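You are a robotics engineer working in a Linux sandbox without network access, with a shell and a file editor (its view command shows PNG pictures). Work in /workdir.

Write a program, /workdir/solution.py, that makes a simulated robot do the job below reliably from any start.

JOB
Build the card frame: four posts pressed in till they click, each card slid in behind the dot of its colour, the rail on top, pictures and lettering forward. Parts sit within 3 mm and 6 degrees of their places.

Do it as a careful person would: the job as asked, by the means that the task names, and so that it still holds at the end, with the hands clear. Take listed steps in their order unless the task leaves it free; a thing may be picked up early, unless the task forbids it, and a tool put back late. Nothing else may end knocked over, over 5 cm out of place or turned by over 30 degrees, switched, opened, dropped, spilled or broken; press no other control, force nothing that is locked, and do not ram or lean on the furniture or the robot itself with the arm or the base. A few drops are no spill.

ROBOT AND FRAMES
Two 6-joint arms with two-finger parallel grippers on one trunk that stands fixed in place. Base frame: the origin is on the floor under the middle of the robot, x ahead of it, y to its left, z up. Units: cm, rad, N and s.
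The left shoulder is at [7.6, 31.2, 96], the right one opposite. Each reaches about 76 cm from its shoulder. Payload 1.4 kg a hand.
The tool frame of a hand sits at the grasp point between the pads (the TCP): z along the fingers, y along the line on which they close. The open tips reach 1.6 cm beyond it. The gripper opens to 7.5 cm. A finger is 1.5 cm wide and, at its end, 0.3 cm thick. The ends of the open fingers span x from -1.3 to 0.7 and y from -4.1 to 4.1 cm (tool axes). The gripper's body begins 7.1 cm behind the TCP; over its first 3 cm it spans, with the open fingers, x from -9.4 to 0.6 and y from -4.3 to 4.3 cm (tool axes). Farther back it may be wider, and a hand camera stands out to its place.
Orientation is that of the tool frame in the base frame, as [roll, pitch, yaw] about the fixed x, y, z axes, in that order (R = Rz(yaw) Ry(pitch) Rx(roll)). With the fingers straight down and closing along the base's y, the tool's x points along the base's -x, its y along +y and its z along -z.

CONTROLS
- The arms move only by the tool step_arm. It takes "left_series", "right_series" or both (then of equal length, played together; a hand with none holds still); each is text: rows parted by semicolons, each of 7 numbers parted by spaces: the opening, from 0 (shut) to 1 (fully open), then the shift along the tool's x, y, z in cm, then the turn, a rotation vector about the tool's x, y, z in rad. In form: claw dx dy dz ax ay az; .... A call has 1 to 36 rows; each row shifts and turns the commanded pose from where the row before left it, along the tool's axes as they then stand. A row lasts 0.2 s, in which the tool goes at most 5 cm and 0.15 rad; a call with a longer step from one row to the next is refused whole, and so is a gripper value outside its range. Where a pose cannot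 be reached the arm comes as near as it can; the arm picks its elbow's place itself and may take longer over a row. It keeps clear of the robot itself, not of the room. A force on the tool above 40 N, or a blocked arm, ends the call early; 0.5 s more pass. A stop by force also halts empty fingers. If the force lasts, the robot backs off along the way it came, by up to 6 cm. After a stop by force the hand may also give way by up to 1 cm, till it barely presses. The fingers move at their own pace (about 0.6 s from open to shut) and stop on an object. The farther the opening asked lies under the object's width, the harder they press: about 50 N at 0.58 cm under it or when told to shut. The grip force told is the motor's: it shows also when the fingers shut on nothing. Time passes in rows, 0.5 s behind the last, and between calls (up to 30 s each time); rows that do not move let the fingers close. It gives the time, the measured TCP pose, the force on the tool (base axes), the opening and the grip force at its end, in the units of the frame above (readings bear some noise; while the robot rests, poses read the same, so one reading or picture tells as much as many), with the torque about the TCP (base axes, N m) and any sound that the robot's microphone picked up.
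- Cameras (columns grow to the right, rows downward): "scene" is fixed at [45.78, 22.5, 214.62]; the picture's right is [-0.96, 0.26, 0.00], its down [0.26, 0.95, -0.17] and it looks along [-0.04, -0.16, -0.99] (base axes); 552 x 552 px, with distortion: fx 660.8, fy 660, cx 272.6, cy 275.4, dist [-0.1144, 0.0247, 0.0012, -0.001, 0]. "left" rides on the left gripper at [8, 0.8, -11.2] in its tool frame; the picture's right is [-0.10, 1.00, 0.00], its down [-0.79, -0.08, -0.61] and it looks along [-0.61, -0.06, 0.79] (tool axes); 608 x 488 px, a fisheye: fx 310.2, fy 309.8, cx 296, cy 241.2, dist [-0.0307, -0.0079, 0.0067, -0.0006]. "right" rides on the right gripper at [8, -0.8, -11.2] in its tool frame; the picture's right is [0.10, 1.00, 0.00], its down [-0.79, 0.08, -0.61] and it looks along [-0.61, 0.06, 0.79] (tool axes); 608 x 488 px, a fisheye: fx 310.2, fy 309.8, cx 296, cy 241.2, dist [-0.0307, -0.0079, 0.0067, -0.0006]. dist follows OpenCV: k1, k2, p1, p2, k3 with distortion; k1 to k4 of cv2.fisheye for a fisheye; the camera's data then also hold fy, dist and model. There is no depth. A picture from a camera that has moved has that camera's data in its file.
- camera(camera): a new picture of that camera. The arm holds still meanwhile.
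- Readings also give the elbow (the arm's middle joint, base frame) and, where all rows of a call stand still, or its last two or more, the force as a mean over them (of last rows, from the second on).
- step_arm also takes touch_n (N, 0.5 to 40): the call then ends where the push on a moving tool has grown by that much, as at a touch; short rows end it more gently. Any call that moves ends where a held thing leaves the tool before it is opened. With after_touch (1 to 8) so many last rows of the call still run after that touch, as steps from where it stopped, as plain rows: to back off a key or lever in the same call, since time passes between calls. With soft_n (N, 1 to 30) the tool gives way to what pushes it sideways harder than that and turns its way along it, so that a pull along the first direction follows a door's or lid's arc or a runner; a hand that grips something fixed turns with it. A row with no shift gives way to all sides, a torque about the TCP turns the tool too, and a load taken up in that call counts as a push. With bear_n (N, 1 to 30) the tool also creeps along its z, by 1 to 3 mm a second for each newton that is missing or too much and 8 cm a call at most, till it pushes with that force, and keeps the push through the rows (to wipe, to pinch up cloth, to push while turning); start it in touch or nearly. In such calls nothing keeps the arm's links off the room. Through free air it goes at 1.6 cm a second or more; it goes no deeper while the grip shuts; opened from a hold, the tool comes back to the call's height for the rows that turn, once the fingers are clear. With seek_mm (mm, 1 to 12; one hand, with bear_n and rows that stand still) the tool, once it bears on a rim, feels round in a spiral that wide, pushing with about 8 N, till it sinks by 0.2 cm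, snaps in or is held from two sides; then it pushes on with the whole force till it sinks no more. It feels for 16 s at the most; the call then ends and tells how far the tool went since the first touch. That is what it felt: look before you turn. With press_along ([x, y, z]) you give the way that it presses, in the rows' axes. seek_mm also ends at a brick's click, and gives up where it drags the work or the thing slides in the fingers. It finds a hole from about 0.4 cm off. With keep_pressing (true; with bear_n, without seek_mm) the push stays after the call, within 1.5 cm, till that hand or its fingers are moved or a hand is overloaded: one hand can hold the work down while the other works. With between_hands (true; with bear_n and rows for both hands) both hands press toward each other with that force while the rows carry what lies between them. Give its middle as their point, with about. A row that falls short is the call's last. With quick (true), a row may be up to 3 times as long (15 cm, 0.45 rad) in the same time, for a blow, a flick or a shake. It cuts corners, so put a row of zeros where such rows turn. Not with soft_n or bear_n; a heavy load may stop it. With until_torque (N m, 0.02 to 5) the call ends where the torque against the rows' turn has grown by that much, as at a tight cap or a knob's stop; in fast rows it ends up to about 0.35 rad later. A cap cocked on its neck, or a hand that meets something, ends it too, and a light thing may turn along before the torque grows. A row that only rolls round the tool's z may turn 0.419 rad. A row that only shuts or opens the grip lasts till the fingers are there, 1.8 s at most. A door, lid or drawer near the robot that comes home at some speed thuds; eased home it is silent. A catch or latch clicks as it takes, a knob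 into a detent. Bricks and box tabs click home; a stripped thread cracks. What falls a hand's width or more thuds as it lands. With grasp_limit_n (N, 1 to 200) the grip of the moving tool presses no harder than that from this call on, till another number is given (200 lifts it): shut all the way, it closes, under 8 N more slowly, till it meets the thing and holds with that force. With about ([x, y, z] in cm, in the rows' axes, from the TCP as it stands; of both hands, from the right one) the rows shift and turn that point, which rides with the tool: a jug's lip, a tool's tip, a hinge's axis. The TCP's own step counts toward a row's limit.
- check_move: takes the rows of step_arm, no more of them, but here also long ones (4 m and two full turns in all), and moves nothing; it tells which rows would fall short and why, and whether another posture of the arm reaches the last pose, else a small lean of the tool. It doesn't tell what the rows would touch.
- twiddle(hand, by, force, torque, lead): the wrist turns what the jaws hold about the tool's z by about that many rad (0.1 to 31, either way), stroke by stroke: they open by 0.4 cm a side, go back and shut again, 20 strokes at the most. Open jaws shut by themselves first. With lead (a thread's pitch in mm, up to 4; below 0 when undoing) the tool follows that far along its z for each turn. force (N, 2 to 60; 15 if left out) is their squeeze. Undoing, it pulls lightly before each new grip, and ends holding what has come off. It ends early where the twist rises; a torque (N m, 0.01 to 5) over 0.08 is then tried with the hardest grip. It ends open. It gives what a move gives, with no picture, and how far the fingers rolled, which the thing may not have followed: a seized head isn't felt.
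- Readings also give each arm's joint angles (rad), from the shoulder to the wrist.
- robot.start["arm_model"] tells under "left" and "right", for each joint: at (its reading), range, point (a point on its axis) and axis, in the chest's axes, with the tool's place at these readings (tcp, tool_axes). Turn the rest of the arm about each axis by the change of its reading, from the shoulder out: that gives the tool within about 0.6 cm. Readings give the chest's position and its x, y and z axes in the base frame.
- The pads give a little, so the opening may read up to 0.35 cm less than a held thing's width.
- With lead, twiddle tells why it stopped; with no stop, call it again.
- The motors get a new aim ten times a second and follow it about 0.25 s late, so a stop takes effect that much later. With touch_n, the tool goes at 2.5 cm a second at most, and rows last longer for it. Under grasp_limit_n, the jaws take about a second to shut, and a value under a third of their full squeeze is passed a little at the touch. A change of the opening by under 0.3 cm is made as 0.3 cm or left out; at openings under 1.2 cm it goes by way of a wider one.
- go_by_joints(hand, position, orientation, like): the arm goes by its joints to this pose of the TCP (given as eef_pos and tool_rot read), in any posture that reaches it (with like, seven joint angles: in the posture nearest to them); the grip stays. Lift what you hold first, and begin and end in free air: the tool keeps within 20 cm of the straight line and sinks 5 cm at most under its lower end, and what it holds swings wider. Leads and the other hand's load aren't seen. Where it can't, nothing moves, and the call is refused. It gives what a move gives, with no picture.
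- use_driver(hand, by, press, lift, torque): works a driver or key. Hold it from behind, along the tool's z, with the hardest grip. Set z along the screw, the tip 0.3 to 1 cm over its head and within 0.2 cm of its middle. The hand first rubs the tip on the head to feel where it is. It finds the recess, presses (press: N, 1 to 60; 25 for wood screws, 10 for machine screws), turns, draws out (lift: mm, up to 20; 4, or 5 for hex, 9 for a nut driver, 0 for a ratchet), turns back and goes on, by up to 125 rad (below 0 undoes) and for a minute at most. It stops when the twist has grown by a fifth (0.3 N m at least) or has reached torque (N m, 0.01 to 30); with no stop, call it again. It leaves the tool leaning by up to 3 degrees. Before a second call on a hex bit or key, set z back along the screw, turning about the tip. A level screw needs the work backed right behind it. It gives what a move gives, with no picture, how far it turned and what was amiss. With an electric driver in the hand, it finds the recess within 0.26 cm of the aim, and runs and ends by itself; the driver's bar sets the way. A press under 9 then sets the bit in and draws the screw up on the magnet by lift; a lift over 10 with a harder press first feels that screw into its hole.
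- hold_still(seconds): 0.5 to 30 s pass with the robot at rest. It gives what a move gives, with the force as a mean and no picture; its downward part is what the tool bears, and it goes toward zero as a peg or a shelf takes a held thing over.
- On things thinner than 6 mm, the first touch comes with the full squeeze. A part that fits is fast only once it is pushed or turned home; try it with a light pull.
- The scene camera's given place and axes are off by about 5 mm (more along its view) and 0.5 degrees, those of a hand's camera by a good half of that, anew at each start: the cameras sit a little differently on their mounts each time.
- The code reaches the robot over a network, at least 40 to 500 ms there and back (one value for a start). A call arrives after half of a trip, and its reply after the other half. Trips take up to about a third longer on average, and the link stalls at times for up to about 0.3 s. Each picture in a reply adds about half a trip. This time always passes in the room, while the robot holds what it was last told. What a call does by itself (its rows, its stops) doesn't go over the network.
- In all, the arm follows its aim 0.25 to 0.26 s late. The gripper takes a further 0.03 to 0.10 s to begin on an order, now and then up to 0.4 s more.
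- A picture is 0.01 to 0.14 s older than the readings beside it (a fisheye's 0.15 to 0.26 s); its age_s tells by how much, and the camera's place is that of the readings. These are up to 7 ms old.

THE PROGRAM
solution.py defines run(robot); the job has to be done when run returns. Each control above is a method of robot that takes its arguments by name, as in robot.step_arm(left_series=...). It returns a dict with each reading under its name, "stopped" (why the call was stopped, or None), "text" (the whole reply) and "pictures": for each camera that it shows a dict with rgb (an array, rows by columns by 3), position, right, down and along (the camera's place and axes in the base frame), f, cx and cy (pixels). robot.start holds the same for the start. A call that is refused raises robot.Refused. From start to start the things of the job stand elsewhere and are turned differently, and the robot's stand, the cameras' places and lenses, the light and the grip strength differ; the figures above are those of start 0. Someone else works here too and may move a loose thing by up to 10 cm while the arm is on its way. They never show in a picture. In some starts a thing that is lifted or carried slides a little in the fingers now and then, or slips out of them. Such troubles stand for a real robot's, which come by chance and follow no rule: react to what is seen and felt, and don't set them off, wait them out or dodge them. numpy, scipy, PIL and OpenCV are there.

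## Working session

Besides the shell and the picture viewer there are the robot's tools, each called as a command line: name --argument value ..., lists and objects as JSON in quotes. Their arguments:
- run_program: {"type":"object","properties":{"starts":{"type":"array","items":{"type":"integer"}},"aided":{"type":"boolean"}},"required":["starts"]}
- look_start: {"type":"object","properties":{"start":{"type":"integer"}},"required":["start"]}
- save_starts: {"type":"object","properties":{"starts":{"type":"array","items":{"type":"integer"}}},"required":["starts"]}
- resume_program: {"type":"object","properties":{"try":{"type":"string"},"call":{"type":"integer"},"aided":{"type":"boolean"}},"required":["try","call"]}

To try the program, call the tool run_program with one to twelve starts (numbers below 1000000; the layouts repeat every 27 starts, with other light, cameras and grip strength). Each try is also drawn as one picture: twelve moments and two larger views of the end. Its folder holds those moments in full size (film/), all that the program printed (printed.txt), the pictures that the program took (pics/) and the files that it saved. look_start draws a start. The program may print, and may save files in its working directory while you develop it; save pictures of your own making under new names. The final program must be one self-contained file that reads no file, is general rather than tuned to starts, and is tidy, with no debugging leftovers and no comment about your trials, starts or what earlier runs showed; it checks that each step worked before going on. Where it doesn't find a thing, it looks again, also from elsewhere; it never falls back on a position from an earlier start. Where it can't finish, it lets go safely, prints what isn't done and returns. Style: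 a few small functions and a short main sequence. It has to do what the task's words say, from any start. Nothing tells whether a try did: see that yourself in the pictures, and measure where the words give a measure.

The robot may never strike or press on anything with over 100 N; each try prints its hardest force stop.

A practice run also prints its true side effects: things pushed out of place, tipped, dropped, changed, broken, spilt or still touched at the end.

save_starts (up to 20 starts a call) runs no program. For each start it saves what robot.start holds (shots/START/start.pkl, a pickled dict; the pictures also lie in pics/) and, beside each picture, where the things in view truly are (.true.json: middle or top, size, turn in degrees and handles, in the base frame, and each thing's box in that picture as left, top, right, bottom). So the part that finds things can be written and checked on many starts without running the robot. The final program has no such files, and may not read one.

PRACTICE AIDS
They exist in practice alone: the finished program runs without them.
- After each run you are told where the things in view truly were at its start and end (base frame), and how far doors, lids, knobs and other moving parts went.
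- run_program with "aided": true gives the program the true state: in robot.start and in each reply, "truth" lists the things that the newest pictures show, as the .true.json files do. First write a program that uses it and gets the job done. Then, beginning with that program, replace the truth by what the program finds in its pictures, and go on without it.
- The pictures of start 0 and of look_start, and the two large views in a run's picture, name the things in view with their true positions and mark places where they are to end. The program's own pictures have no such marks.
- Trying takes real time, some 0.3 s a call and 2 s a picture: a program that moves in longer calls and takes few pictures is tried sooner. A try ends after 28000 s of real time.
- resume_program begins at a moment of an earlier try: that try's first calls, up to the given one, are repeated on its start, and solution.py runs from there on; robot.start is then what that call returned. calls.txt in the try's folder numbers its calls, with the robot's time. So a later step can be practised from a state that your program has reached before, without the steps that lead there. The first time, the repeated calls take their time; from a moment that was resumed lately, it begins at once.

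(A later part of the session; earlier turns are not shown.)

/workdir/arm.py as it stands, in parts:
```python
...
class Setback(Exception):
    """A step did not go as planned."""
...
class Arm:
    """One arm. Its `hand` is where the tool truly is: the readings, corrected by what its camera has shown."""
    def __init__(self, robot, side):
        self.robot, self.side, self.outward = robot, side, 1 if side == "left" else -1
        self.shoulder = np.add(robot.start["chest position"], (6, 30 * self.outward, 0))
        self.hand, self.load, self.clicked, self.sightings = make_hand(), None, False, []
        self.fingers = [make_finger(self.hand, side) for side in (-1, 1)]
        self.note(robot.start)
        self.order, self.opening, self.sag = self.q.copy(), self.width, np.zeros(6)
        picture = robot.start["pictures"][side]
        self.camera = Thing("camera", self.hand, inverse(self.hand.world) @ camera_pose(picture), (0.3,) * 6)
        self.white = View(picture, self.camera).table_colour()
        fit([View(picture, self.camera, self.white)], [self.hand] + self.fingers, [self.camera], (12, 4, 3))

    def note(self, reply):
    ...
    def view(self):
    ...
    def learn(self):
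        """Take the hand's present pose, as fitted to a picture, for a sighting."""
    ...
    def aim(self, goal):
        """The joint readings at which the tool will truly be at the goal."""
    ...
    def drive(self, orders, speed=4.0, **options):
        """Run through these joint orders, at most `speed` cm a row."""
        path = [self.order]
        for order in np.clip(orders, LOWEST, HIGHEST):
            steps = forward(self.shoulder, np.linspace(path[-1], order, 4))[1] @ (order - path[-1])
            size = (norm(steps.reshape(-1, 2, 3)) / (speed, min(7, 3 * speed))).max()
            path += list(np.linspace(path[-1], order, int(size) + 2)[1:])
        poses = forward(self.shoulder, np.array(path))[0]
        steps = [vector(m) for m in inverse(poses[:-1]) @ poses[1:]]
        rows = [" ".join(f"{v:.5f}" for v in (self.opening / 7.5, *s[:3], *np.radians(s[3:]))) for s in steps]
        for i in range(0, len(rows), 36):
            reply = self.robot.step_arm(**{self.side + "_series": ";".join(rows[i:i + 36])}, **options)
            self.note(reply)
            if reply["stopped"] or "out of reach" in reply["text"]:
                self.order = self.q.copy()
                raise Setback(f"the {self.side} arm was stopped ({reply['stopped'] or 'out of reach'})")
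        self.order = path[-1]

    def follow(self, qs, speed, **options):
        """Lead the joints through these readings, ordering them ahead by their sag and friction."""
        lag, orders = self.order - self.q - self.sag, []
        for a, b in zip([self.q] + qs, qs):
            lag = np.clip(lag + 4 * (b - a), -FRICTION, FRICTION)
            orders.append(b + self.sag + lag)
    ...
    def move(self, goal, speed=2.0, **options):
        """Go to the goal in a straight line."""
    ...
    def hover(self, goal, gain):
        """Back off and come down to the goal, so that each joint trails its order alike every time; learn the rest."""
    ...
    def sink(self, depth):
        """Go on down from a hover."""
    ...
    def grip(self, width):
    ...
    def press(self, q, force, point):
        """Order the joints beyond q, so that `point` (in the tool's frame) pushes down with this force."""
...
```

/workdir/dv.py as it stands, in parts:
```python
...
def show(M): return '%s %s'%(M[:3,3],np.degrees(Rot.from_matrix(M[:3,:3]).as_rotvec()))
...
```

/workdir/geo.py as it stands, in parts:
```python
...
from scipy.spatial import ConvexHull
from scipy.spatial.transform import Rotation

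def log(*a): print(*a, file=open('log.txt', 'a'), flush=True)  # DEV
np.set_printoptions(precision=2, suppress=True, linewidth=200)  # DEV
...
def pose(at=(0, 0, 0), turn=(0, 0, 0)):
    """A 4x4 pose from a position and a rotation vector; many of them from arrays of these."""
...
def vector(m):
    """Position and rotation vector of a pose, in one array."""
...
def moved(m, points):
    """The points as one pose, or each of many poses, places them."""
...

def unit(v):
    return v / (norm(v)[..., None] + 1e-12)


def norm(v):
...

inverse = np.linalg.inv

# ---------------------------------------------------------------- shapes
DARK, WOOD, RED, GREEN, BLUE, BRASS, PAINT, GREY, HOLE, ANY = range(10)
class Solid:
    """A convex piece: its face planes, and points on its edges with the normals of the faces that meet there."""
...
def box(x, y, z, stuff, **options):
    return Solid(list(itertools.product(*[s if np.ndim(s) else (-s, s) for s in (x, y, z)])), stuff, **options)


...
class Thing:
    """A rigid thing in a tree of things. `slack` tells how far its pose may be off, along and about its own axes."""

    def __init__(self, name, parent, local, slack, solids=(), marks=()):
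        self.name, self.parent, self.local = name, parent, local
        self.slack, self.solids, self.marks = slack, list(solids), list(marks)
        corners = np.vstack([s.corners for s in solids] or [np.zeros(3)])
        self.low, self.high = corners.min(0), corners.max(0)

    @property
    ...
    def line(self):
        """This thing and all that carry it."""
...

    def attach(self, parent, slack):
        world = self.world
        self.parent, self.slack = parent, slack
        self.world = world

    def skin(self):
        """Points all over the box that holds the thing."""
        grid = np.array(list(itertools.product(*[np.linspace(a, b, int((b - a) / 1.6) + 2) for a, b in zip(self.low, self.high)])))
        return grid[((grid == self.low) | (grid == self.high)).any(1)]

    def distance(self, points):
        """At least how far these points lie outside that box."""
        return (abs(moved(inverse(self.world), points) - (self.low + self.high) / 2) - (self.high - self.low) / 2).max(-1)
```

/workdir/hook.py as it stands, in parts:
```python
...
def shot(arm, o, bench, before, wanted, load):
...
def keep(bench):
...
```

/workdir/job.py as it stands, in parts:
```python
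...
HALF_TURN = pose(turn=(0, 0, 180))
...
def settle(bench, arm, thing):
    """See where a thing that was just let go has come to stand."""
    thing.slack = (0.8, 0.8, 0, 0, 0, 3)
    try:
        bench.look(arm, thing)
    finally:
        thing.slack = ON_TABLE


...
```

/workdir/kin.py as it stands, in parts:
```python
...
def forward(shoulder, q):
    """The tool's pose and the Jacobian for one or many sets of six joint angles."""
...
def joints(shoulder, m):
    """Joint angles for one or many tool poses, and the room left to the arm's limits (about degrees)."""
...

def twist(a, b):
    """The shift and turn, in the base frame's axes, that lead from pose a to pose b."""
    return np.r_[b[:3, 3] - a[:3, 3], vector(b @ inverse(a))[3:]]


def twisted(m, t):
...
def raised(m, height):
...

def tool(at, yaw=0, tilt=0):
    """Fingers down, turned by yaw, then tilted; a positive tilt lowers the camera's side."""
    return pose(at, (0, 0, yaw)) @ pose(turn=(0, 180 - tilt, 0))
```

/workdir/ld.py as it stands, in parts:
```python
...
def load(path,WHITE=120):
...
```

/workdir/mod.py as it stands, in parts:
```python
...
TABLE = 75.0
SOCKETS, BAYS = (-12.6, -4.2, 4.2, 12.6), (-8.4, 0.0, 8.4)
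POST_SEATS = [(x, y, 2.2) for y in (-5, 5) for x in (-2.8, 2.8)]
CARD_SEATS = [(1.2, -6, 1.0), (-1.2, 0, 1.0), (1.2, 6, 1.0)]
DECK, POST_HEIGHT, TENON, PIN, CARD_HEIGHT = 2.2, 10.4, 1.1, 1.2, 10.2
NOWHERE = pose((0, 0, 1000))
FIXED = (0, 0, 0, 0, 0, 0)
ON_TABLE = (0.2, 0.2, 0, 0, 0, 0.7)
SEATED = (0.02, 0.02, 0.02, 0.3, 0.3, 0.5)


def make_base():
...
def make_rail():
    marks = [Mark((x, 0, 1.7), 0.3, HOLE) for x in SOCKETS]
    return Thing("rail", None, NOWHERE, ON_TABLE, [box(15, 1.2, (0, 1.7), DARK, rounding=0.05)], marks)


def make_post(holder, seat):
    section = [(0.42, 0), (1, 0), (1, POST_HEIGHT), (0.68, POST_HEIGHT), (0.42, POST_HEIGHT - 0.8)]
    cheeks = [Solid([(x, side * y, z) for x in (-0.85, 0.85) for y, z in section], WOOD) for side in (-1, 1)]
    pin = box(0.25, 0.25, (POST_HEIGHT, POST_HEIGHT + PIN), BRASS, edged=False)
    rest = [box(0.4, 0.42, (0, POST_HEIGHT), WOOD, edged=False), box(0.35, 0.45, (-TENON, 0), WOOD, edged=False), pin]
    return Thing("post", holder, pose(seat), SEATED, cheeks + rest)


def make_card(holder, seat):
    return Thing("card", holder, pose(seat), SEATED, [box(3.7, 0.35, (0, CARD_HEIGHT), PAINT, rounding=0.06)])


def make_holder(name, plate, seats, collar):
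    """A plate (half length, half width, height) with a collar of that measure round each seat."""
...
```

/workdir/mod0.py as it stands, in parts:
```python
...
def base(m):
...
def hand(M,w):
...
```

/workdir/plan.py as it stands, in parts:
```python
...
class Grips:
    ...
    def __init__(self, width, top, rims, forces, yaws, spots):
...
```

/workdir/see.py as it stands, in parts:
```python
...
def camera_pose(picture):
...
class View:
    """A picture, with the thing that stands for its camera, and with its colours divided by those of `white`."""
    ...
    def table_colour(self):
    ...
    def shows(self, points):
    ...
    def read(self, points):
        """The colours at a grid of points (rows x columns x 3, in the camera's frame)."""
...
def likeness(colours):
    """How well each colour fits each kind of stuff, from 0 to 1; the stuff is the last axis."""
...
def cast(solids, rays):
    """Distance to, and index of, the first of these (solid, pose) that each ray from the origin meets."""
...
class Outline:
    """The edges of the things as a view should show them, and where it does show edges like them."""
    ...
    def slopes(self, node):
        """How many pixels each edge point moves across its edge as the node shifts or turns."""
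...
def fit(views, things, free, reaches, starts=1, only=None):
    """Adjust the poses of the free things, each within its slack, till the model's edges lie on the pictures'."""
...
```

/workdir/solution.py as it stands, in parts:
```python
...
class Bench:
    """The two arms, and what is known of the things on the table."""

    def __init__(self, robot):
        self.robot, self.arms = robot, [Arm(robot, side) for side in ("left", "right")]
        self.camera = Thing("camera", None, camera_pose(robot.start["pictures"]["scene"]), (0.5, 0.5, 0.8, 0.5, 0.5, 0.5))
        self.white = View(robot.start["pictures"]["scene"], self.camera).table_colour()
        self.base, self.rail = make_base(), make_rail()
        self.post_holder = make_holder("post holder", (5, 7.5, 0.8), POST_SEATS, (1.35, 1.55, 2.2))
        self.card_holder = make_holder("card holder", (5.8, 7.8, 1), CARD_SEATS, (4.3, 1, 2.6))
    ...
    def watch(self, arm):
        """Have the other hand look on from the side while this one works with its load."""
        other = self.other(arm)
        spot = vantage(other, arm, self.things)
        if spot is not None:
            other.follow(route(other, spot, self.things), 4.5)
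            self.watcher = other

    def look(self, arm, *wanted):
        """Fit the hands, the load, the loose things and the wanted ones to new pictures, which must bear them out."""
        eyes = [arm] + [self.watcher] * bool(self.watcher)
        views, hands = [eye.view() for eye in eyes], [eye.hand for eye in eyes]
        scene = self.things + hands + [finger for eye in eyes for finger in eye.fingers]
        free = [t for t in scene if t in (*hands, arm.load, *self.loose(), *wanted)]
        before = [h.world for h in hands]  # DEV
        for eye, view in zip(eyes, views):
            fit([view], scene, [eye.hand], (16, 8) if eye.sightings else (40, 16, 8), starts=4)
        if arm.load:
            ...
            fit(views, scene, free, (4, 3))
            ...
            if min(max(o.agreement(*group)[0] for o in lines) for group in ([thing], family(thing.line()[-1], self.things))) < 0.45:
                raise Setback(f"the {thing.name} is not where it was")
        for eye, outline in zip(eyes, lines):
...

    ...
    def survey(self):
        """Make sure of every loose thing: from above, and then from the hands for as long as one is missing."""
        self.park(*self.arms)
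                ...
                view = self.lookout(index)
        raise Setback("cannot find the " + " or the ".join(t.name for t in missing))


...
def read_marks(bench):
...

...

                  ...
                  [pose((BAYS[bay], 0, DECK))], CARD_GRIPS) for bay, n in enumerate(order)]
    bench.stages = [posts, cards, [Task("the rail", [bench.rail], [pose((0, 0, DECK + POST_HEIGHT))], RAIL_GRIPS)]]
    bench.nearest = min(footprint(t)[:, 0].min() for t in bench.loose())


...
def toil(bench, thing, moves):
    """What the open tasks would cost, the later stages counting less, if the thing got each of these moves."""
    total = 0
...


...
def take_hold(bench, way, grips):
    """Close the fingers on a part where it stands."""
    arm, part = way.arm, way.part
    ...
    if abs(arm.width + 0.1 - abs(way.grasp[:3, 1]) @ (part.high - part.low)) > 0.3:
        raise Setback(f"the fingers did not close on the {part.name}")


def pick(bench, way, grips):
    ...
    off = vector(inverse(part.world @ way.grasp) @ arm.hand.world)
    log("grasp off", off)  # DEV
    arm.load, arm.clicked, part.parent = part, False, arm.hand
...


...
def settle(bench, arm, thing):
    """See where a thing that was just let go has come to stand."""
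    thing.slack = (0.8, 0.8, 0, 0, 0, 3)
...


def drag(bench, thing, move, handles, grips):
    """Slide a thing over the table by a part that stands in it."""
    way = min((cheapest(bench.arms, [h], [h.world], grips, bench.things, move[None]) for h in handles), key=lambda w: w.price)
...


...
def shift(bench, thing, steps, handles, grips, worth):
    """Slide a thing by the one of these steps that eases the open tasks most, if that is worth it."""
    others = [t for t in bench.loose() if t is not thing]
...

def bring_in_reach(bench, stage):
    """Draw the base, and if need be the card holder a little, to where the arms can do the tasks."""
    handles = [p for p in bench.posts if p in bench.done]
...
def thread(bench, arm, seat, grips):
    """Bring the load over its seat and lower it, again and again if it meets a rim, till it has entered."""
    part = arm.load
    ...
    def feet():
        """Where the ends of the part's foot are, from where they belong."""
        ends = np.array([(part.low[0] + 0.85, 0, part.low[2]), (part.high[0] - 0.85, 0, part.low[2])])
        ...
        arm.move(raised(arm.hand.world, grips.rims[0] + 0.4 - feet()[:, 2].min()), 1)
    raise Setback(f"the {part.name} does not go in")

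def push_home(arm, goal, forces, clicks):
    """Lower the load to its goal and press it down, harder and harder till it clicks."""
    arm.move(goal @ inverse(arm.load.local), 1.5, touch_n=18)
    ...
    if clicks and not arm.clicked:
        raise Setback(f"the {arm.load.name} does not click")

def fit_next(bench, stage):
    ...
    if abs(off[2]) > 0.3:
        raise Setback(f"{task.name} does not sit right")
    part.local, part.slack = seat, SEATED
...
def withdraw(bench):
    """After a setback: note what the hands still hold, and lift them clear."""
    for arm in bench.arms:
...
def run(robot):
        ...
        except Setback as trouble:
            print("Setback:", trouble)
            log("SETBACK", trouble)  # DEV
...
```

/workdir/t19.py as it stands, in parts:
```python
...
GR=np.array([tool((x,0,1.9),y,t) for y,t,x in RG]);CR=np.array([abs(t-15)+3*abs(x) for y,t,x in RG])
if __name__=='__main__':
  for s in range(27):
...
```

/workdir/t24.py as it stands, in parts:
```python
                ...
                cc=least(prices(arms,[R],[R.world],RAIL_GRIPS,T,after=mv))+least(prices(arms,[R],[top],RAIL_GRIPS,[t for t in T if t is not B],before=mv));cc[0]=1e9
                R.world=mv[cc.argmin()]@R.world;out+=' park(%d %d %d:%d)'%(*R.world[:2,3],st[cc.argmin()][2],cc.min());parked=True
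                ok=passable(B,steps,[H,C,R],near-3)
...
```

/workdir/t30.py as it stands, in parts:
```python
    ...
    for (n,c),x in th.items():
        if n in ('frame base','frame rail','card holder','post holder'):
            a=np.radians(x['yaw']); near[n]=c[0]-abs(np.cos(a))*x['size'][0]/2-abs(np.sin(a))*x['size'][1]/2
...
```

```bash
cd /workdir && mkdir -p old4 && cp geo.py mod.py see.py find.py kin.py arm.py plan.py job.py hook.py old4/ && python3 - <<'E'
import re
def sub(f,a,b,n=1):
    s=open(f).read(); assert a in s,(f,a); open(f,'w').write(s.replace(a,b) if n==0 else s.replace(a,b,n))
# ---- geo
sub('geo.py','''    def __init__(self, name, parent, local, slack, solids=(), marks=()):
        self.name, self.parent, self.local = name, parent, local
        self.slack, self.solids, self.marks = slack, list(solids), list(marks)
        corners = np.vstack([s.corners for s in solids] or [np.zeros(3)])
        self.low, self.high = corners.min(0), corners.max(0)
''','''    def __init__(self, name, parent, local, slack, solids=(), marks=(), lies=(0,)):
        self.name, self.parent, self.local = name, parent, local
        self.slack, self.solids, self.marks = slack, list(solids), list(marks)
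        self.lies, self.seats = pose(turn=lies), []     # how it can lie on the table, and what it may drop into
        corners = np.vstack([s.corners for s in solids] or [np.zeros(3)])
        self.low, self.high = corners.min(0), corners.max(0)
        self.middle, self.half = (self.low + self.high) / 2, (self.high - self.low) / 2
'''.replace('lies=(0,)','lies=((0, 0, 0),)'))
sub('geo.py','''    def attach(self, parent, slack):
        world = self.world
        self.parent, self.slack = parent, slack
        self.world = world

''','')
sub('geo.py','''        grid = np.array(list(itertools.product(*[np.linspace(a, b, int((b - a) / 1.6) + 2) for a, b in zip(self.low, self.high)])))
''','''        grid = product(*[np.linspace(a, b, int((b - a) / 1.6) + 2) for a, b in zip(self.low, self.high)])
''')
sub('geo.py','(self.low + self.high) / 2) - (self.high - self.low) / 2).max(-1)','self.middle) - self.half).max(-1)')
sub('geo.py','''inverse = np.linalg.inv
''','''def product(*axes):
    return np.array(list(itertools.product(*axes)), float)


inverse = np.linalg.inv
''')
sub('geo.py','Solid(list(itertools.product(*[s if np.ndim(s) else (-s, s) for s in (x, y, z)])), stuff, **options)','Solid(product(*[s if np.ndim(s) else (-s, s) for s in (x, y, z)]), stuff, **options)')
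sub('geo.py','from scipy.spatial.transform import Rotation\n\ndef log','from scipy.spatial.transform import Rotation\n\ndef log')
# ---- mod
sub('mod.py','''    return Thing("rail", None, NOWHERE, ON_TABLE, [box(15, 1.2, (0, 1.7), DARK, rounding=0.05)], marks)''',
'''    solids = [box(15, 1.2, (0, 1.7), DARK, rounding=0.05)]
    return Thing("rail", None, NOWHERE, FIXED, solids, marks, [(0, 0, 0), (90, 0, 0)])''')
sub('mod.py','cheeks + rest)','cheeks + rest, lies=[(-90, 0, 0), (0, 90, 0)])')
sub('mod.py','''    return Thing("card", holder, pose(seat), SEATED, [box(3.7, 0.35, (0, CARD_HEIGHT), PAINT, rounding=0.06)])''',
'''    solids = [box(3.7, 0.35, (0, CARD_HEIGHT), PAINT, rounding=0.06)]
    return Thing("card", holder, pose(seat), SEATED, solids, lies=[(90, 0, 0)])''')
sub('mod.py','ON_TABLE = (0.2, 0.2, 0, 0, 0, 0.7)\n','')
sub('mod.py','ON_TABLE','FIXED',0)
sub('mod.py','SEATED = (0.02, 0.02, 0.02, 0.3, 0.3, 0.5)\n','SEATED = (0.02, 0.02, 0.02, 0.3, 0.3, 0.5)\nHALF_TURN = pose(turn=(0, 0, 180))\n')
open('mod.py','a').write('''

def make_trunk():
    """The plate that carries the arms, and their shoulders."""
    spans = [((-10, 17.5), 44, (70, 88)), ((0, 12.5), (23, 37), (70, 100.5)), ((0, 12.5), (-37, -23), (70, 100.5))]
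    return [Thing("trunk", None, np.eye(4), FIXED, [box(*span, GREY, edged=False)]) for span in spans]


def on_table(thing, shift=0.2, turn=0.7):
    """The slack of a thing that may have slid on the table by that much."""
    upward = abs(thing.world[2, :3]) > 0.7
    return np.r_[~upward * shift, upward * turn]


def in_grip(load, shift, turn):
    """The slack of a load that may have slid between the pads by that much."""
    across = abs(load.local[1, :3]) > 0.7
    return np.r_[np.where(across, 0.04, shift), np.where(across, turn, 0.3)]


def lowered(thing, m):
    """These poses, shifted up or down till the thing touches the table."""
    return raised(m, TABLE - moved(m, thing.skin())[..., 2].min(-1))


def resting(thing, m):
    """The pose nearest to this one in which the thing lies flat on the table."""
    up = m[:3, :3] @ np.round(m[2, :3] / 1.4)
    return lowered(thing, twisted(m, np.r_[0, 0, 0, np.degrees(np.cross(up, (0, 0, 1)))]))
''')
# twist helpers belong to geo
s=open('kin.py').read(); i=s.index('def twist(a, b)'); j=s.index('def tool(')
helpers=s[i:j]; open('kin.py','w').write(s[:i]+s[j:])
sub('geo.py','def unit(v):',helpers+'def unit(v):')
# ---- arm
sub('arm.py','(self.opening / 7.5, *s[:3]','(min(self.opening / 7.5, 1), *s[:3]')
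E
cat > find.py <<'E'
from see import *

# ---------------------------------------------------------------- finding things

CELL = 0.25
GRID = np.moveaxis(np.mgrid[18:76:CELL, -72:72:CELL], 0, -1)


def family(thing, things):
    return [t for t in things if thing in t.line()]


def from_above(view, height):
    """The view's colours on a level plane over the table, as a map; black where it does not show."""
    points = moved(inverse(view.camera.world), np.dstack([GRID, np.full(GRID.shape[:2], TABLE + height)]))
    return view.read(points) * view.shows(points)[..., None]


def blobs(view, half, height, stuff):
    """Where rectangles of this stuff and half size lie at that height: the four likeliest poses on the table."""
    colours = from_above(view, height)
    share = likeness(colours)[..., stuff] * np.clip(4 - 4 * colours[..., 1] / (0.7 if stuff == DARK else 1.3), 0, 1)
    span = int((norm(half) + 1) / CELL)
    cells, scores = np.moveaxis(np.mgrid[-span:span + 1, -span:span + 1], 0, -1) * CELL, []
    for yaw in range(0, 180, 4):
        outside = (abs(cells @ pose(turn=(0, 0, yaw))[:2, :2]) - half).max(-1)
        inner, ring = outside < 0, (outside > 0.25) & (outside < 1.25)
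        scores.append(cv2.filter2D(np.sqrt(share), -1, inner / inner.sum() - ring / ring.sum()))
    score, yaws, found = np.max(scores, 0), 4 * np.argmax(scores, 0), []
    for _ in range(4):
        best = np.unravel_index(score.argmax(), score.shape)
        found.append(pose((*GRID[best], TABLE), (0, 0, yaws[best])))
        score[norm(GRID - GRID[best]) < 4] = -1
    return found


def agreement(view, things, thing):
    """How well the view bears out a thing and what it carries, from 0 to 1; less where little of them shows."""
    share, count = Outline(view, things, 3, thing).agreement(*family(thing, things))
    return share * min(count / 50, 1)


def support(lines, thing, slack):
    """How well outlines bear out a thing's place, by the edges that would tell a move like the slack; 1 if none."""
    telling = np.concatenate([np.minimum(norm(o.slopes(thing) * slack), 30) * o.counts for o in lines])
    return (np.concatenate([o.found() for o in lines]) @ telling + 30) / (telling.sum() + 30)


def guesses(view, thing):
    """Where the view suggests that a thing lies on the table, in any way that it can."""
    for lie in thing.lies:
        lie = lowered(thing, lie @ pose(-thing.middle))
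        top, half = moved(lie, thing.solids[0].corners)[:, 2].max() - TABLE, abs(lie[:2, :3]) @ thing.half
        for spot in blobs(view, half, top, thing.solids[0].stuff):
            yield from (raised(spot @ turn @ lie, -TABLE) for turn in (np.eye(4), HALF_TURN))


def find(view, thing, things):
    """Search the view for a thing, in its seats and on the table; if it is there, put its model there."""
    results, heading = [(0.68, thing.parent, thing.local)], thing.world[:3, 0]
    others = [t for t in things if thing not in t.line()]
    for thing.parent, thing.local in thing.seats + [(None, m) for m in guesses(view, thing)]:
        thing.slack = (0.1, 0.1, 0.6, 2, 2, 1) if thing.parent else on_table(thing, 0.5, 2)
        fit([view], things, [thing], (6, 3), starts=4, only=thing)
        if thing.parent or all(t.distance(moved(thing.world, thing.middle)) > 0 for t in others):
            score = agreement(view, things, thing) + 0.02 * thing.world[:3, 0] @ heading
            results.append((score, thing.parent, thing.local))
    log("find", thing.name, np.array([r[0] for r in results]))  # DEV
    best = int(np.argmax([result[0] for result in results]))
    _, thing.parent, thing.local = results[best]
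    thing.slack = SEATED if thing.parent else on_table(thing)
    return best > 0


def hold(views, things, load):
    """How well the views bear out a load's pose, by those of its edges that would tell a slide."""
    lines = [Outline(view, things, 3, load) for view in views]
    telling = np.concatenate([np.minimum(norm(o.slopes(load) * in_grip(load, 1, 8)), 8) * o.counts for o in lines])
    return np.concatenate([o.found() for o in lines]) @ telling / (telling.sum() + 20)


def search_grip(views, things, load):
    """Try whether the load has slid in the fingers: straight down, and if that does not fit, turned as well."""
    held, down = load.local, unit(-load.parent.world[2, :3] * (1, 0, 1))
    results = [(hold(views, things, load) + 0.03, held)]
    for turn in (0, -12, 12, -26, 26):
        for drop in (0, 0.9, 1.8, 2.7, 3.6):
            load.local, load.slack = pose(drop * down, (0, turn, 0)) @ held, in_grip(load, 0.7, 6)
            fit(views, things, [load], (14, 6, 3), starts=3, only=load)
            results.append((hold(views, things, load), load.local))
        score, load.local = max(results, key=lambda result: result[0])
        if score > 0.6:
            break
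    load.slack = in_grip(load, 0.3, 3)
    log("hold %.2f %.2f %d" % (results[0][0] - 0.03, score, len(results)), *(["SLID", vector(load.local @ inverse(held))] if load.local is not held else []))  # DEV
    return load.local is not held


def colours(view, things, thing, xs, ys, zs):
    """The colours at those points of a grid on the thing which the view shows unhidden."""
    eye = inverse(view.camera.world)
    points = moved(eye @ thing.world, product(xs, ys, zs))
    depth = cast([(s, eye @ t.world) for t in things for s in t.solids], unit(points))[0]
    return list(view.read(points[None])[0][view.shows(points) & (depth > norm(points) - 0.1)])


def bare_table(view):
    """A map of where the view shows nothing but table."""
    top = from_above(view, 0)
    bare = (top.max(-1) < 1.25 * top.min(-1)) & (top[..., 1] > 0.5)
    return cv2.blur(bare.astype(np.float32), (13, 13)) > 0.9
E
```

```text
(no output)
```

```bash
cd /workdir && python3 - <<'E'
def sub(f,a,b,n=1):
    s=open(f).read(); assert a in s,(f,a); open(f,'w').write(s.replace(a,b) if n==0 else s.replace(a,b,n))
sub('find.py','''    for thing.parent, thing.local in thing.seats + [(None, m) for m in guesses(view, thing)]:
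        thing.slack = (0.1, 0.1, 0.6, 2, 2, 1) if thing.parent else on_table(thing, 0.5, 2)
''','''    for parent, local in thing.seats + [(None, m) for m in guesses(view, thing)]:
        thing.parent, thing.local = parent, local
        thing.slack = (0.1, 0.1, 0.6, 2, 2, 1) if parent else on_table(thing, 0.5, 2)
''')
sub('find.py','''        if thing.parent or all(''','''        if parent or all(''')
sub('find.py','''heading
            results.append((score, thing.parent, thing.local))''','''heading
            results.append((score + 0.15 * bool(parent), parent, thing.local))''')
sub('arm.py','''            self.note(reply)
            if reply["stopped"] or "out of reach" in reply["text"]:
                self.order = self.q.copy()
                raise Setback(f"the {self.side} arm was stopped ({reply['stopped'] or 'out of reach'})")
        self.order = path[-1]
''','''            self.note(reply)
            if reply["stopped"] or "out of reach" in reply["text"]:
                self.order = self.q.copy()
                raise Setback(f"the {self.side} arm was stopped ({reply['stopped'] or 'out of reach'})")
        self.order = path[-1]
        if self.slipped():
            raise Setback(f"the {self.load.name} has slipped out of the fingers")

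    def slipped(self):
        return self.load is not None and self.width < abs(self.load.local[1, :3]) @ self.load.half
''')
E
cat > plan.py <<'E'
from arm import *
from find import *

# ---------------------------------------------------------------- planning

TRUNK = make_trunk()
FINGER = np.array([(x, y, z) for xs, y, z in (((0.65, -0.35), 0.3, 1.6), ((0.65, -1.6), 0.5, 0.2),
                                              ((0.65, -1.1, -2.9), 0.75, -1.2), ((0.65, -2.5, -5.6), 1.7, -3.5),
                                              ((0.65, -3, -6, -9.4), 2.5, -5.2)) for x in xs])
BODY = np.vstack([product(np.linspace(-9.4, 1, 6), np.linspace(-4.6, 4.6, 6), [-7]),
                  product(np.linspace(-9.4, 1, 5), np.linspace(-5.5, 5.5, 5), (-14, -9)),
                  product(np.linspace(4, 9.5, 4), np.linspace(-2.3, 2.3, 4), (-12.5, -9.5)),
                  product((-8, -1), (-3.5, 3.5), (-22, -18))])
PLAY = 2.3          # by how much the fingers open wider than a part
STAY = np.eye(4)[None]
FEASIBLE = 120      # a way that costs more than this is beyond the arm, or too close to something

# Grips: the tool's poses in a part's frame, their prices, and how far over them the fingers are clear of it; the
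# part's width, the heights over its seat at which it has rims to pass, and the forces that push it home.
Grips = collections.namedtuple("Grips", "poses price above width rims forces clicks")
Way = collections.namedtuple("Way", "price arm part goal grasp above grips")


def make_grips(width, top, yaws, spots, rims=(0,), forces=(), clicks=False):
    """Each spot has an offset and a height on the part, a price, and the tilts that the tool may have there."""
    rows = [(yaw, x, z, price, tilt) for yaw in yaws for x, z, price, tilts in spots for tilt in tilts]
    poses = np.array([pose(turn=(0, 0, yaw)) @ tool((-x, 0, z), 0, tilt) for yaw, x, z, _, tilt in rows])
    prices = np.array([price + min((tilt - 15) ** 2 / 40, abs(tilt - 15) / 2) for *_, price, tilt in rows])
    return Grips(poses, prices, top + 2.3 - poses[:, 2, 3], width, rims, forces, clicks)


POST_GRIPS = make_grips(1.7, POST_HEIGHT, (0, 90, 180, 270), [(0.2, 8, 0, range(-20, 66, 5)), (1, 8, 20, (50, 60)),
                                                              (-1, 8, 20, (-50, -60))], [TENON], (12, 18, 24, 30, 35), True)
HANDLE_GRIPS = make_grips(1.7, POST_HEIGHT, (0, 90, 180, 270), [(0.2, 4.5, 0, range(20, 61, 10)), (0.2, 8, 15, range(-10, 61, 10))])
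CARD_GRIPS = make_grips(0.7, CARD_HEIGHT, (0, 180), [(0.3, 8.2, 0, range(-30, 26, 5)), (0.1, 9.2, 8, range(-45, 31, 5))],
                        [POST_HEIGHT + PIN, POST_HEIGHT], (3, 7))
RAIL_GRIPS = make_grips(2.4, 1.7, (0, 180), [(x, 2.0, x * x / 2, range(-15, 41, 5)) for x in range(-8, 9, 2)], [PIN], (5, 12, 20))


def clearance(poses, points, things):
    """For each pose, how far these points of it stay from the table, the trunk and the things."""
    at = moved(poses, points)
    return np.min([at[..., 2] - TABLE] + [t.distance(at) for t in things + TRUNK], 0).min(-1)


def fingers(shut, opened):
    """Points on the fingers: on their inner faces when shut, and on their outer faces when opened."""
    one = np.vstack([FINGER * (1, 0, 1) + (0, shut / 2, 0), FINGER + (0, opened / 2, 0)])
    return np.vstack([one, one * (1, -1, 1)])


def outline_of(arm):
    """Points on the hand and its load, in the tool's frame."""
    load = [moved(arm.load.local, arm.load.skin())] if arm.load else []
    return np.vstack([BODY, fingers(*sorted((arm.opening, arm.width)))] + load)


def route(arm, goal, things, edge):
    """Joint angles that lead the hand and its load to the goal: over the things, and a load not past the edge."""
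    points, things = outline_of(arm), [t for t in things if t is not arm.load]
    ends, best = np.array([arm.hand.world, goal]), (np.inf, None)
    inward = unit((arm.shoulder - ends[:, :3, 3]) * (1, 1, 0))
    for up, pull in itertools.product((0, 4, 8, 12, 16, 20), (0, 5, 10, 16)):
        rise = np.maximum(ends[:, 2, 3].min() + up - ends[:, 2, 3], 0)[:, None] * (0, 0, 1)
        for early in (0.0, 0.5, 1.0) if pull and up else (1.0,):
            first, second = pose(early * rise) @ ends, pose(rise + pull * inward) @ ends
            poses = np.array([ends[0], first[0], second[0], second[1], first[1], ends[1]])
            qs, room = joints(arm.shoulder, poses)
            price = up + pull + 20 * max(4 - room[1:-1].min(), 0)
            price += 3 * max(edge - poses[1:-1, 0, 3].min(), 0) if arm.load else 0
            if price < best[0]:
                path = np.vstack([np.linspace(a, b, int(abs(b - a).max() / 2.5) + 2) for a, b in zip(qs, qs[1:])])
                path = forward(arm.shoulder, path)[0]
                gaps = clearance(path, points, things)
                wanted = (gaps[[0, -1]] + 0.25 * norm(path[:, None, :3, 3] - ends[:, :3, 3])).min(1) - 0.1
                price += 60 * max((np.minimum(wanted, 2) - gaps).max(), 0)
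                best = min(best, (price, poses), key=lambda b: b[0])
    return [arm.aim(b) for a, b in zip(best[1], best[1][1:]) if not np.allclose(a, b)] or [arm.aim(goal)]


def vantage(arm, worker, things):
    """A pose from which this arm, keeping to its own side, sees the other's load and what lies under it."""
    load, side = moved(worker.load.world, worker.load.skin()[::3]), arm.outward
    targets = np.vstack([load, load * (1, 1, 0) + (0, 0, TABLE + 4)])
    spots = product(range(-24, 1, 6), range(14, 43, 4), (90, 96, 102), (0, 20, 40, 60), (20, 40))
    poses = np.array([tool((*(load.mean(0)[:2] + (x, side * y)), z), -side * yaw, tilt) for x, y, z, yaw, tilt in spots])
    points = np.vstack([BODY, fingers(0, 7.5)])
    apart = (side * moved(poses, points)[..., 1]).min(1) - (side * moved(worker.hand.world, BODY)[:, 1]).max()
    poses = poses[(joints(arm.shoulder, poses)[1] > 10) & (apart > 5) & (clearance(poses, points, things) > 3)]
    seen = moved(inverse(poses @ arm.camera.local), targets)
    own = [(s, inverse(arm.camera.world) @ t.world) for t in [arm.hand] + arm.fingers for s in t.solids]
    free = cast(own, unit(seen).reshape(-1, 3))[1].reshape(seen.shape[:2]) < 0
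    worth = free * (unit(seen)[..., 2] > 0.7) * (abs(unit(seen)[..., 1]) < 0.6) / norm(seen)
    return poses[(worth[:, :len(load)].sum(1) * worth.sum(1)).argmax()] if len(poses) else None


def strain(arm, stands, grips, lift, things):
    """What it costs the arm to hold a part at each of its stands, and lifted over them, by each grasp.

    Room for the hand is judged at the first stand, unless `things` is None."""
    poses = stands[:, None] @ grips.poses
    room = np.minimum(joints(arm.shoulder, poses)[1], joints(arm.shoulder, raised(poses, lift))[1])
    price = 15 * np.maximum(7 - room, 0) + 0.3 * np.maximum(20 - room, 0)
    if things is None:
        return price
    pads = clearance(poses[0], fingers(grips.width, grips.width + PLAY), things)
    return price + 100 * np.maximum(0.9 - np.minimum(clearance(poses[0], BODY, things), pads + 0.7), 0)


def prices(bench, grips, parts, goals, before=STAY, after=STAY, roughly=False):
    """What it costs to bring a part to a goal, by shift, arm, part, goal and grasp.

    `before` holds shifts that the parts may get first, `after` such shifts of the goals."""
    def without(*gone):
        return None if roughly else [t for t in bench.things if t not in gone]

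    lift = np.maximum(grips.above, grips.rims[0] + 1)
    picks = [[strain(a, before @ p.world, grips, grips.above, without(p)) for p in parts] for a in bench.arms]
    places = [[strain(a, after @ goal, grips, lift, without(*parts)) for goal in goals] for a in bench.arms]
    return np.moveaxis(np.array(picks)[:, :, None] + np.array(places)[:, None] + grips.price, 3, 0)


def cheapest(bench, grips, parts, goals):
    """The best way for one of the parts to one of the goals; after setbacks, more and more likely another."""
    table = prices(bench, grips, parts, goals)[0]
    whim = np.random.default_rng(bench.setbacks).uniform(0, 8 * min(bench.setbacks, 4), table.shape)
    a, p, g, n = np.unravel_index((table + whim).argmin(), table.shape)
    return Way(table[a, p, g, n], bench.arms[a], parts[p], goals[g], grips.poses[n], grips.above[n], grips)


def onward(bench, way, goals):
    """The best way to one of the goals for a part that is in the hand already."""
    held = way.grips._replace(poses=inverse(way.part.local)[None])
    others = [t for t in bench.things if t is not way.part]
    table = [strain(way.arm, goal[None], held, held.rims[0] + 1, others) for goal in goals]
    return way._replace(price=np.min(table), goal=goals[np.argmin(table)])


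def least(table):
    """For each shift the price of its best way, levelling off where that is out of the question anyway."""
    return 300 * np.log1p(table.reshape(len(table), -1).min(1) / 300)


def sliding(thing, steps):
    """The shifts that these steps on the table make: x, y and a turn about the thing's middle."""
    middle = moved(thing.world, thing.middle)
    return pose(middle + steps * (1, 1, 0), steps * (0, 0, 1)) @ pose(-middle)


def footprint(thing):
    points = moved(thing.world, thing.skin())
    return points[points[:, 2] < points[:, 2].min() + 0.3] * (1, 1, 0) + (0, 0, TABLE + 0.1)


def gaps(thing, moves, others):
    """How far the thing stays from the others after each of these moves."""
    points = moved(moves, footprint(thing))
    return np.min([t.distance(points) for t in others] + [np.full(points.shape[:2], 9)], 0).min(1)


def passable(thing, steps, others, nearest):
    """Which of the steps slide the thing past the others, no nearer the robot than told and not further back."""
    xs = moved(sliding(thing, steps), footprint(thing))[..., 0]
    along = [gaps(thing, sliding(thing, s * steps), others) for s in (0.25, 0.5, 0.75, 1)]
    free = np.all([gap >= min(gap[0] + s, 1.5) for gap, s in zip(along, (0, 0.3, 0.6, 1))], 0)
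    return free & (xs.min(1) >= nearest) & (xs.max(1) <= xs[0].max() + 0.5) | ~steps.any(1)
E
cat > job.py <<'E'
from plan import *

# ---------------------------------------------------------------- the bench

LOOKOUTS = np.array([tool((25, 18, 97), -15, 25), tool((25, -18, 97), 15, 25),
                     tool((28, 48, 98), 0, 25), tool((28, -48, 98), 0, 25)])


class Bench:
    """The two arms, and what is known of the things on the table."""

    def __init__(self, robot):
        self.robot, self.arms = robot, [Arm(robot, side) for side in ("left", "right")]
        above = robot.start["pictures"]["scene"]
        self.camera = Thing("camera", None, camera_pose(above), (0.5, 0.5, 0.8, 0.5, 0.5, 0.5))
        self.white = View(above, self.camera).table_colour()
        self.lay_out()

    def lay_out(self):
        self.base, self.rail = make_base(), make_rail()
        self.post_holder = make_holder("post holder", (5, 7.5, 0.8), POST_SEATS, (1.35, 1.55, 2.2))
        self.card_holder = make_holder("card holder", (5.8, 7.8, 1), CARD_SEATS, (4.3, 1, 2.6))
        self.posts = [make_post(self.post_holder, seat) for seat in POST_SEATS]
        self.cards = [make_card(self.card_holder, seat) for seat in CARD_SEATS]
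        self.things = [self.base, self.rail, self.post_holder, self.card_holder] + self.posts + self.cards
        self.may_move, self.newly_found = {self.rail, self.card_holder}, set()
        self.stages, self.way, self.watcher = [], None, None
        self.edge, self.setbacks = 0, 0

    def loose(self):
        return [t for t in self.things if t.parent is None]

    def placed(self):
        return [task.part for stage in self.stages for task in stage if task.part]

    def open_stages(self):
        return [tasks for stage in self.stages if (tasks := [task for task in stage if not task.part])]

    def other(self, arm):
        return self.arms[arm is self.arms[0]]

    def go(self, arm, goal):
        arm.follow(route(arm, goal, self.things, self.edge), 3.5 if arm.load else 4.5)

    def park(self, *arms):
        self.watcher = None
        for arm in arms:
            rest = tool((24, 47 * arm.outward, 102), 0, 10)
            if norm(twist(arm.hand.world, rest)[:3]) > 4:
                self.go(arm, rest)

    def travel(self, arm, goal):
        self.park(self.other(arm))
        self.go(arm, goal)

    def watch(self, arm):
        """Have the other hand look on from the side while this one works with its load."""
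        spot = vantage(self.other(arm), arm, self.things)
        if spot is not None:
            self.go(self.other(arm), spot)
            self.watcher = self.other(arm)

    def look(self, arm, *wanted):
        """Fit the hands, the load, the loose things and the wanted ones to new pictures, which must bear them out."""
        eyes = [arm] + [self.watcher] * bool(self.watcher)
        views, hands = [eye.view() for eye in eyes], [eye.hand for eye in eyes]
        scene = self.things + hands + [finger for eye in eyes for finger in eye.fingers]
        free = [t for t in scene if t in (*hands, arm.load, *self.loose(), *wanted)]
        before = [h.world for h in hands]  # DEV
        for eye, view in zip(eyes, views):
            fit([view], scene, [eye.hand], (16, 8) if eye.sightings else (40, 16, 8), starts=4)
        if arm.load:
            arm.load.slack = in_grip(arm.load, *((0.3, 3) if self.watcher else (0.1, 1)))
        fit(views, scene, free, (8, 4, 3) if self.watcher else (4, 3))
        if arm.load and hold(views, scene, arm.load) < (0.8 if self.watcher else 0.5):
            if search_grip(views, scene, arm.load):
                fit(views, scene, free, (4, 3))
        lines = [Outline(view, scene, 3) for view in views]
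        for eye, o, b in zip(eyes, lines, before): shot(eye, o, self, b, wanted, arm.load)  # DEV
        for thing in wanted:
            self.confirm(thing, lines)
        for eye, outline in zip(eyes, lines):
            if outline.agreement(*[t for t in self.things if t is not eye.load])[0] > 0.5:
                eye.learn()
        return views[0]

    def confirm(self, thing, lines):
        """The outlines must bear out the thing and what carries it; less so once a survey has borne them out."""
        least_support, carrier = 0.42 * 0.7 ** self.setbacks, thing.line()[-1]
        if min(support(lines, carrier, slack) for slack in ((1, 0, 0, 0, 0, 0), (0, 1, 1, 0, 0, 0))) < least_support:
            lose(carrier)
            raise Setback(f"the {carrier.name} is not where it was")
        if support(lines, thing, (1, 1, 1, 0, 0, 0)) < 0.7 * least_support:
            lose(thing)
            raise Setback(f"the {thing.name} is not where it was")

    def lookout(self, spot, *wanted):
        arm = self.arms[int(spot[1, 3] < 0)]
        self.travel(arm, spot)
        return self.look(arm, *wanted)

    def survey(self):
        """Make sure of every loose thing: from above, and then from the hands for as long as one is missing."""
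        self.park(*self.arms)
        view = View(self.robot.camera(camera="scene")["pictures"]["scene"], self.camera, self.white)
        fit([view], self.things, [self.camera], (10, 4, 3), starts=4)
        missing = [t for t in self.loose() if agreement(view, self.things, t) < 0.75]
        self.newly_found.update(missing)
        for spot in (*LOOKOUTS, None):
            missing = [t for t in missing if not find(view, t, self.things)]
            shot(None, Outline(view, self.things, 3), self, None, (), None)  # DEV
            if not missing:
                return
            if spot is not None:
                view = self.lookout(spot)
        raise Setback("cannot find the " + " or the ".join(t.name for t in missing))


def lose(thing):
    """Take a thing's model off the table, so that it is looked for again: where it was, and elsewhere."""
    if thing.parent is None or thing.parent.name != "hand":
        thing.seats = [(thing.parent, thing.local)]
    thing.parent, thing.local = None, NOWHERE @ thing.world


# ---------------------------------------------------------------- what goes where

SPREAD = np.linspace(-1, 1, 7)


class Task:
    """One of these parts has to go to one of these seats (poses in the base's frame); `part` is the one that has."""

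    def __init__(self, name, parts, seats, grips):
        self.name, self.parts, self.seats, self.grips, self.part = name, parts, np.array(seats), grips, None


def brightness(samples):
    return np.mean(samples, 0)[1] if len(samples) > 3 else np.nan


def list_tasks(bench):
    """Tell the colours of dots and cards and which way the cards face, and list the tasks, stage by stage."""
    samples = collections.defaultdict(list)
    for spot in LOOKOUTS[:2]:
        view = bench.lookout(spot)
        for n, card in enumerate(bench.cards):
            dot_grid = BAYS[n] + 0.4 * SPREAD, -2.2 + 0.4 * SPREAD, [DECK]
            samples["dot", n] += colours(view, bench.things, bench.base, *dot_grid)
            samples["rim", n] += colours(view, bench.things, card, 3.2 * SPREAD, 0.1 * SPREAD, [CARD_HEIGHT])
            for side in (-1, 1):
                samples[side, n] += colours(view, bench.things, card, 2.6 * SPREAD, [0.35 * side], 6 + 3.4 * SPREAD)
    log({k: (len(v), np.mean(v, 0).round(2) if v else 0) for k, v in samples.items()})  # DEV
    if min(len(samples[kind, n]) for kind in ("dot", "rim") for n in range(3)) < 10:
        raise Setback("cannot make out the colours")
    for n, card in enumerate(bench.cards):
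        side = max((-1, 1), key=lambda s: len(samples[s, n]))
        if (brightness(samples[side, n]) > 0.3) != (side < 0):
            card.local = card.local @ HALF_TURN
    dots, rims = ([unit(likeness(np.array(samples[kind, n]))[:, RED:BLUE + 1].mean(0)) for n in range(3)]
                  for kind in ("dot", "rim"))
    order = max(itertools.permutations(range(3)), key=lambda p: sum(a @ rims[n] for a, n in zip(dots, p)))
    plan_stages(bench, [bench.cards[n] for n in order], [("red", "green", "blue")[d.argmax()] for d in dots])


def plan_stages(bench, cards, names):
    bench.stages = [
        [Task("a post", bench.posts, pose((x, 0, DECK)) @ [np.eye(4), HALF_TURN], POST_GRIPS) for x in SOCKETS],
        [Task(f"the {name} card", [card], [pose((x, 0, DECK))], CARD_GRIPS) for name, card, x in zip(names, cards, BAYS)],
        [Task("the rail", [bench.rail], [pose((0, 0, DECK + POST_HEIGHT))], RAIL_GRIPS)]]
    bench.edge = min(footprint(t)[:, 0].min() for t in bench.loose())


def read_rail(bench, half_turn):
    """See on which side of the rail its lettered plate is; if not on the model's, give that this half turn."""
    rail, heights = bench.rail, 0.85 + 0.3 * SPREAD
    for spot in LOOKOUTS[np.argsort(abs(LOOKOUTS[:, 1, 3] - rail.world[1, 3]))]:
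        view = bench.lookout(spot)
        for side in (-1, 1):
            plate = colours(view, bench.things, rail, 4 * SPREAD, [1.2 * side], heights)
            wood = colours(view, bench.things, rail, (-12, -10, -8, 8, 10, 12), [1.2 * side], heights)
            log("plate", side, len(plate), len(wood), brightness(plate), brightness(wood))  # DEV
            if len(plate) > 25 and len(wood) > 15:
                if (brightness(plate) > 1.3 * brightness(wood)) != (side < 0):
                    rail.local = rail.local @ pose(rail.middle, half_turn) @ pose(-rail.middle)
                return
    raise Setback("cannot see the lettering of the rail")


def take_stock(bench):
    """Find all things, read what has to be read on them, and open the tasks again whose parts have left their seats."""
    bench.survey()
    if bench.rail in bench.newly_found and bench.rail.parent is None:
        read_rail(bench, (180, 0, 0) if bench.stages else (0, 0, 180))
    bench.newly_found.clear()
    if not bench.stages:
        list_tasks(bench)
    for task in itertools.chain(*bench.stages):
        if task.part and task.part.parent is not bench.base:
            task.part = None


def spare_parts(bench, task):
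    return [p for p in task.parts if p not in bench.placed()]


def best_way(bench, task):
    if bench.way:
        return onward(bench, bench.way, bench.base.world @ task.seats)
    return cheapest(bench, task.grips, spare_parts(bench, task), bench.base.world @ task.seats)


def toil(bench, thing, moves):
    """What the open tasks would cost, the later stages counting less, if the thing got each of these moves."""
    total = 0
    for n, stage in enumerate(bench.open_stages()):
        for task in stage:
            parts = spare_parts(bench, task)
            before, after = (moves if t is thing else STAY for t in (parts[0].parent, bench.base))
            total += least(prices(bench, task.grips, parts, bench.base.world @ task.seats, before, after)) * (0.4 if n else 1)
    return total


# ---------------------------------------------------------------- handling


def take_hold(bench, way):
    """Close the fingers on a part where it stands."""
    arm, part = way.arm, way.part
    if way.price > FEASIBLE:
        raise Setback(f"the {part.name} or its place is out of reach")
    arm.opening = way.grips.width + PLAY
    bench.travel(arm, raised(part.world @ way.grasp, way.above + 1))
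    bench.look(arm, part)
    if norm(twist(arm.hand.world, part.world @ way.grasp)[:2]) > 0.5:
        arm.hover(raised(part.world @ way.grasp, way.above), 1)
    arm.move(raised(part.world @ way.grasp, 0.7), 1.5, touch_n=15)
    bench.look(arm, part)
    for height in (0.4, 0, 0):
        arm.hover(raised(part.world @ way.grasp, height), 0.9)
        log("miss", twist(raised(part.world @ way.grasp, height), arm.hand.world))  # DEV
        if not height and norm(twist(arm.hand.world, part.world @ way.grasp)[:3]) < 0.25:
            break
    arm.grip(0)
    log("width", arm.width)  # DEV
    if abs(arm.width + 0.1 - 2 * abs(way.grasp[:3, 1]) @ part.half) > 0.3:
        lose(part)
        raise Setback(f"the fingers did not close on the {part.name}")


def pick(bench, way):
    arm, part = way.arm, way.part
    take_hold(bench, way)
    bench.look(arm)
    off = vector(inverse(part.world @ way.grasp) @ arm.hand.world)
    log("grasp off", off)  # DEV
    part.seats = [(part.parent, part.local)]
    bench.way, arm.load, arm.clicked, part.parent = way, part, False, arm.hand
    part.local = inverse(way.grasp @ pose(off[:3] * (1, 0, 1), off[3:] * (0, 1, 0)))
    arm.move(raised(arm.hand.world, 3), 1)


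def let_go(bench, way):
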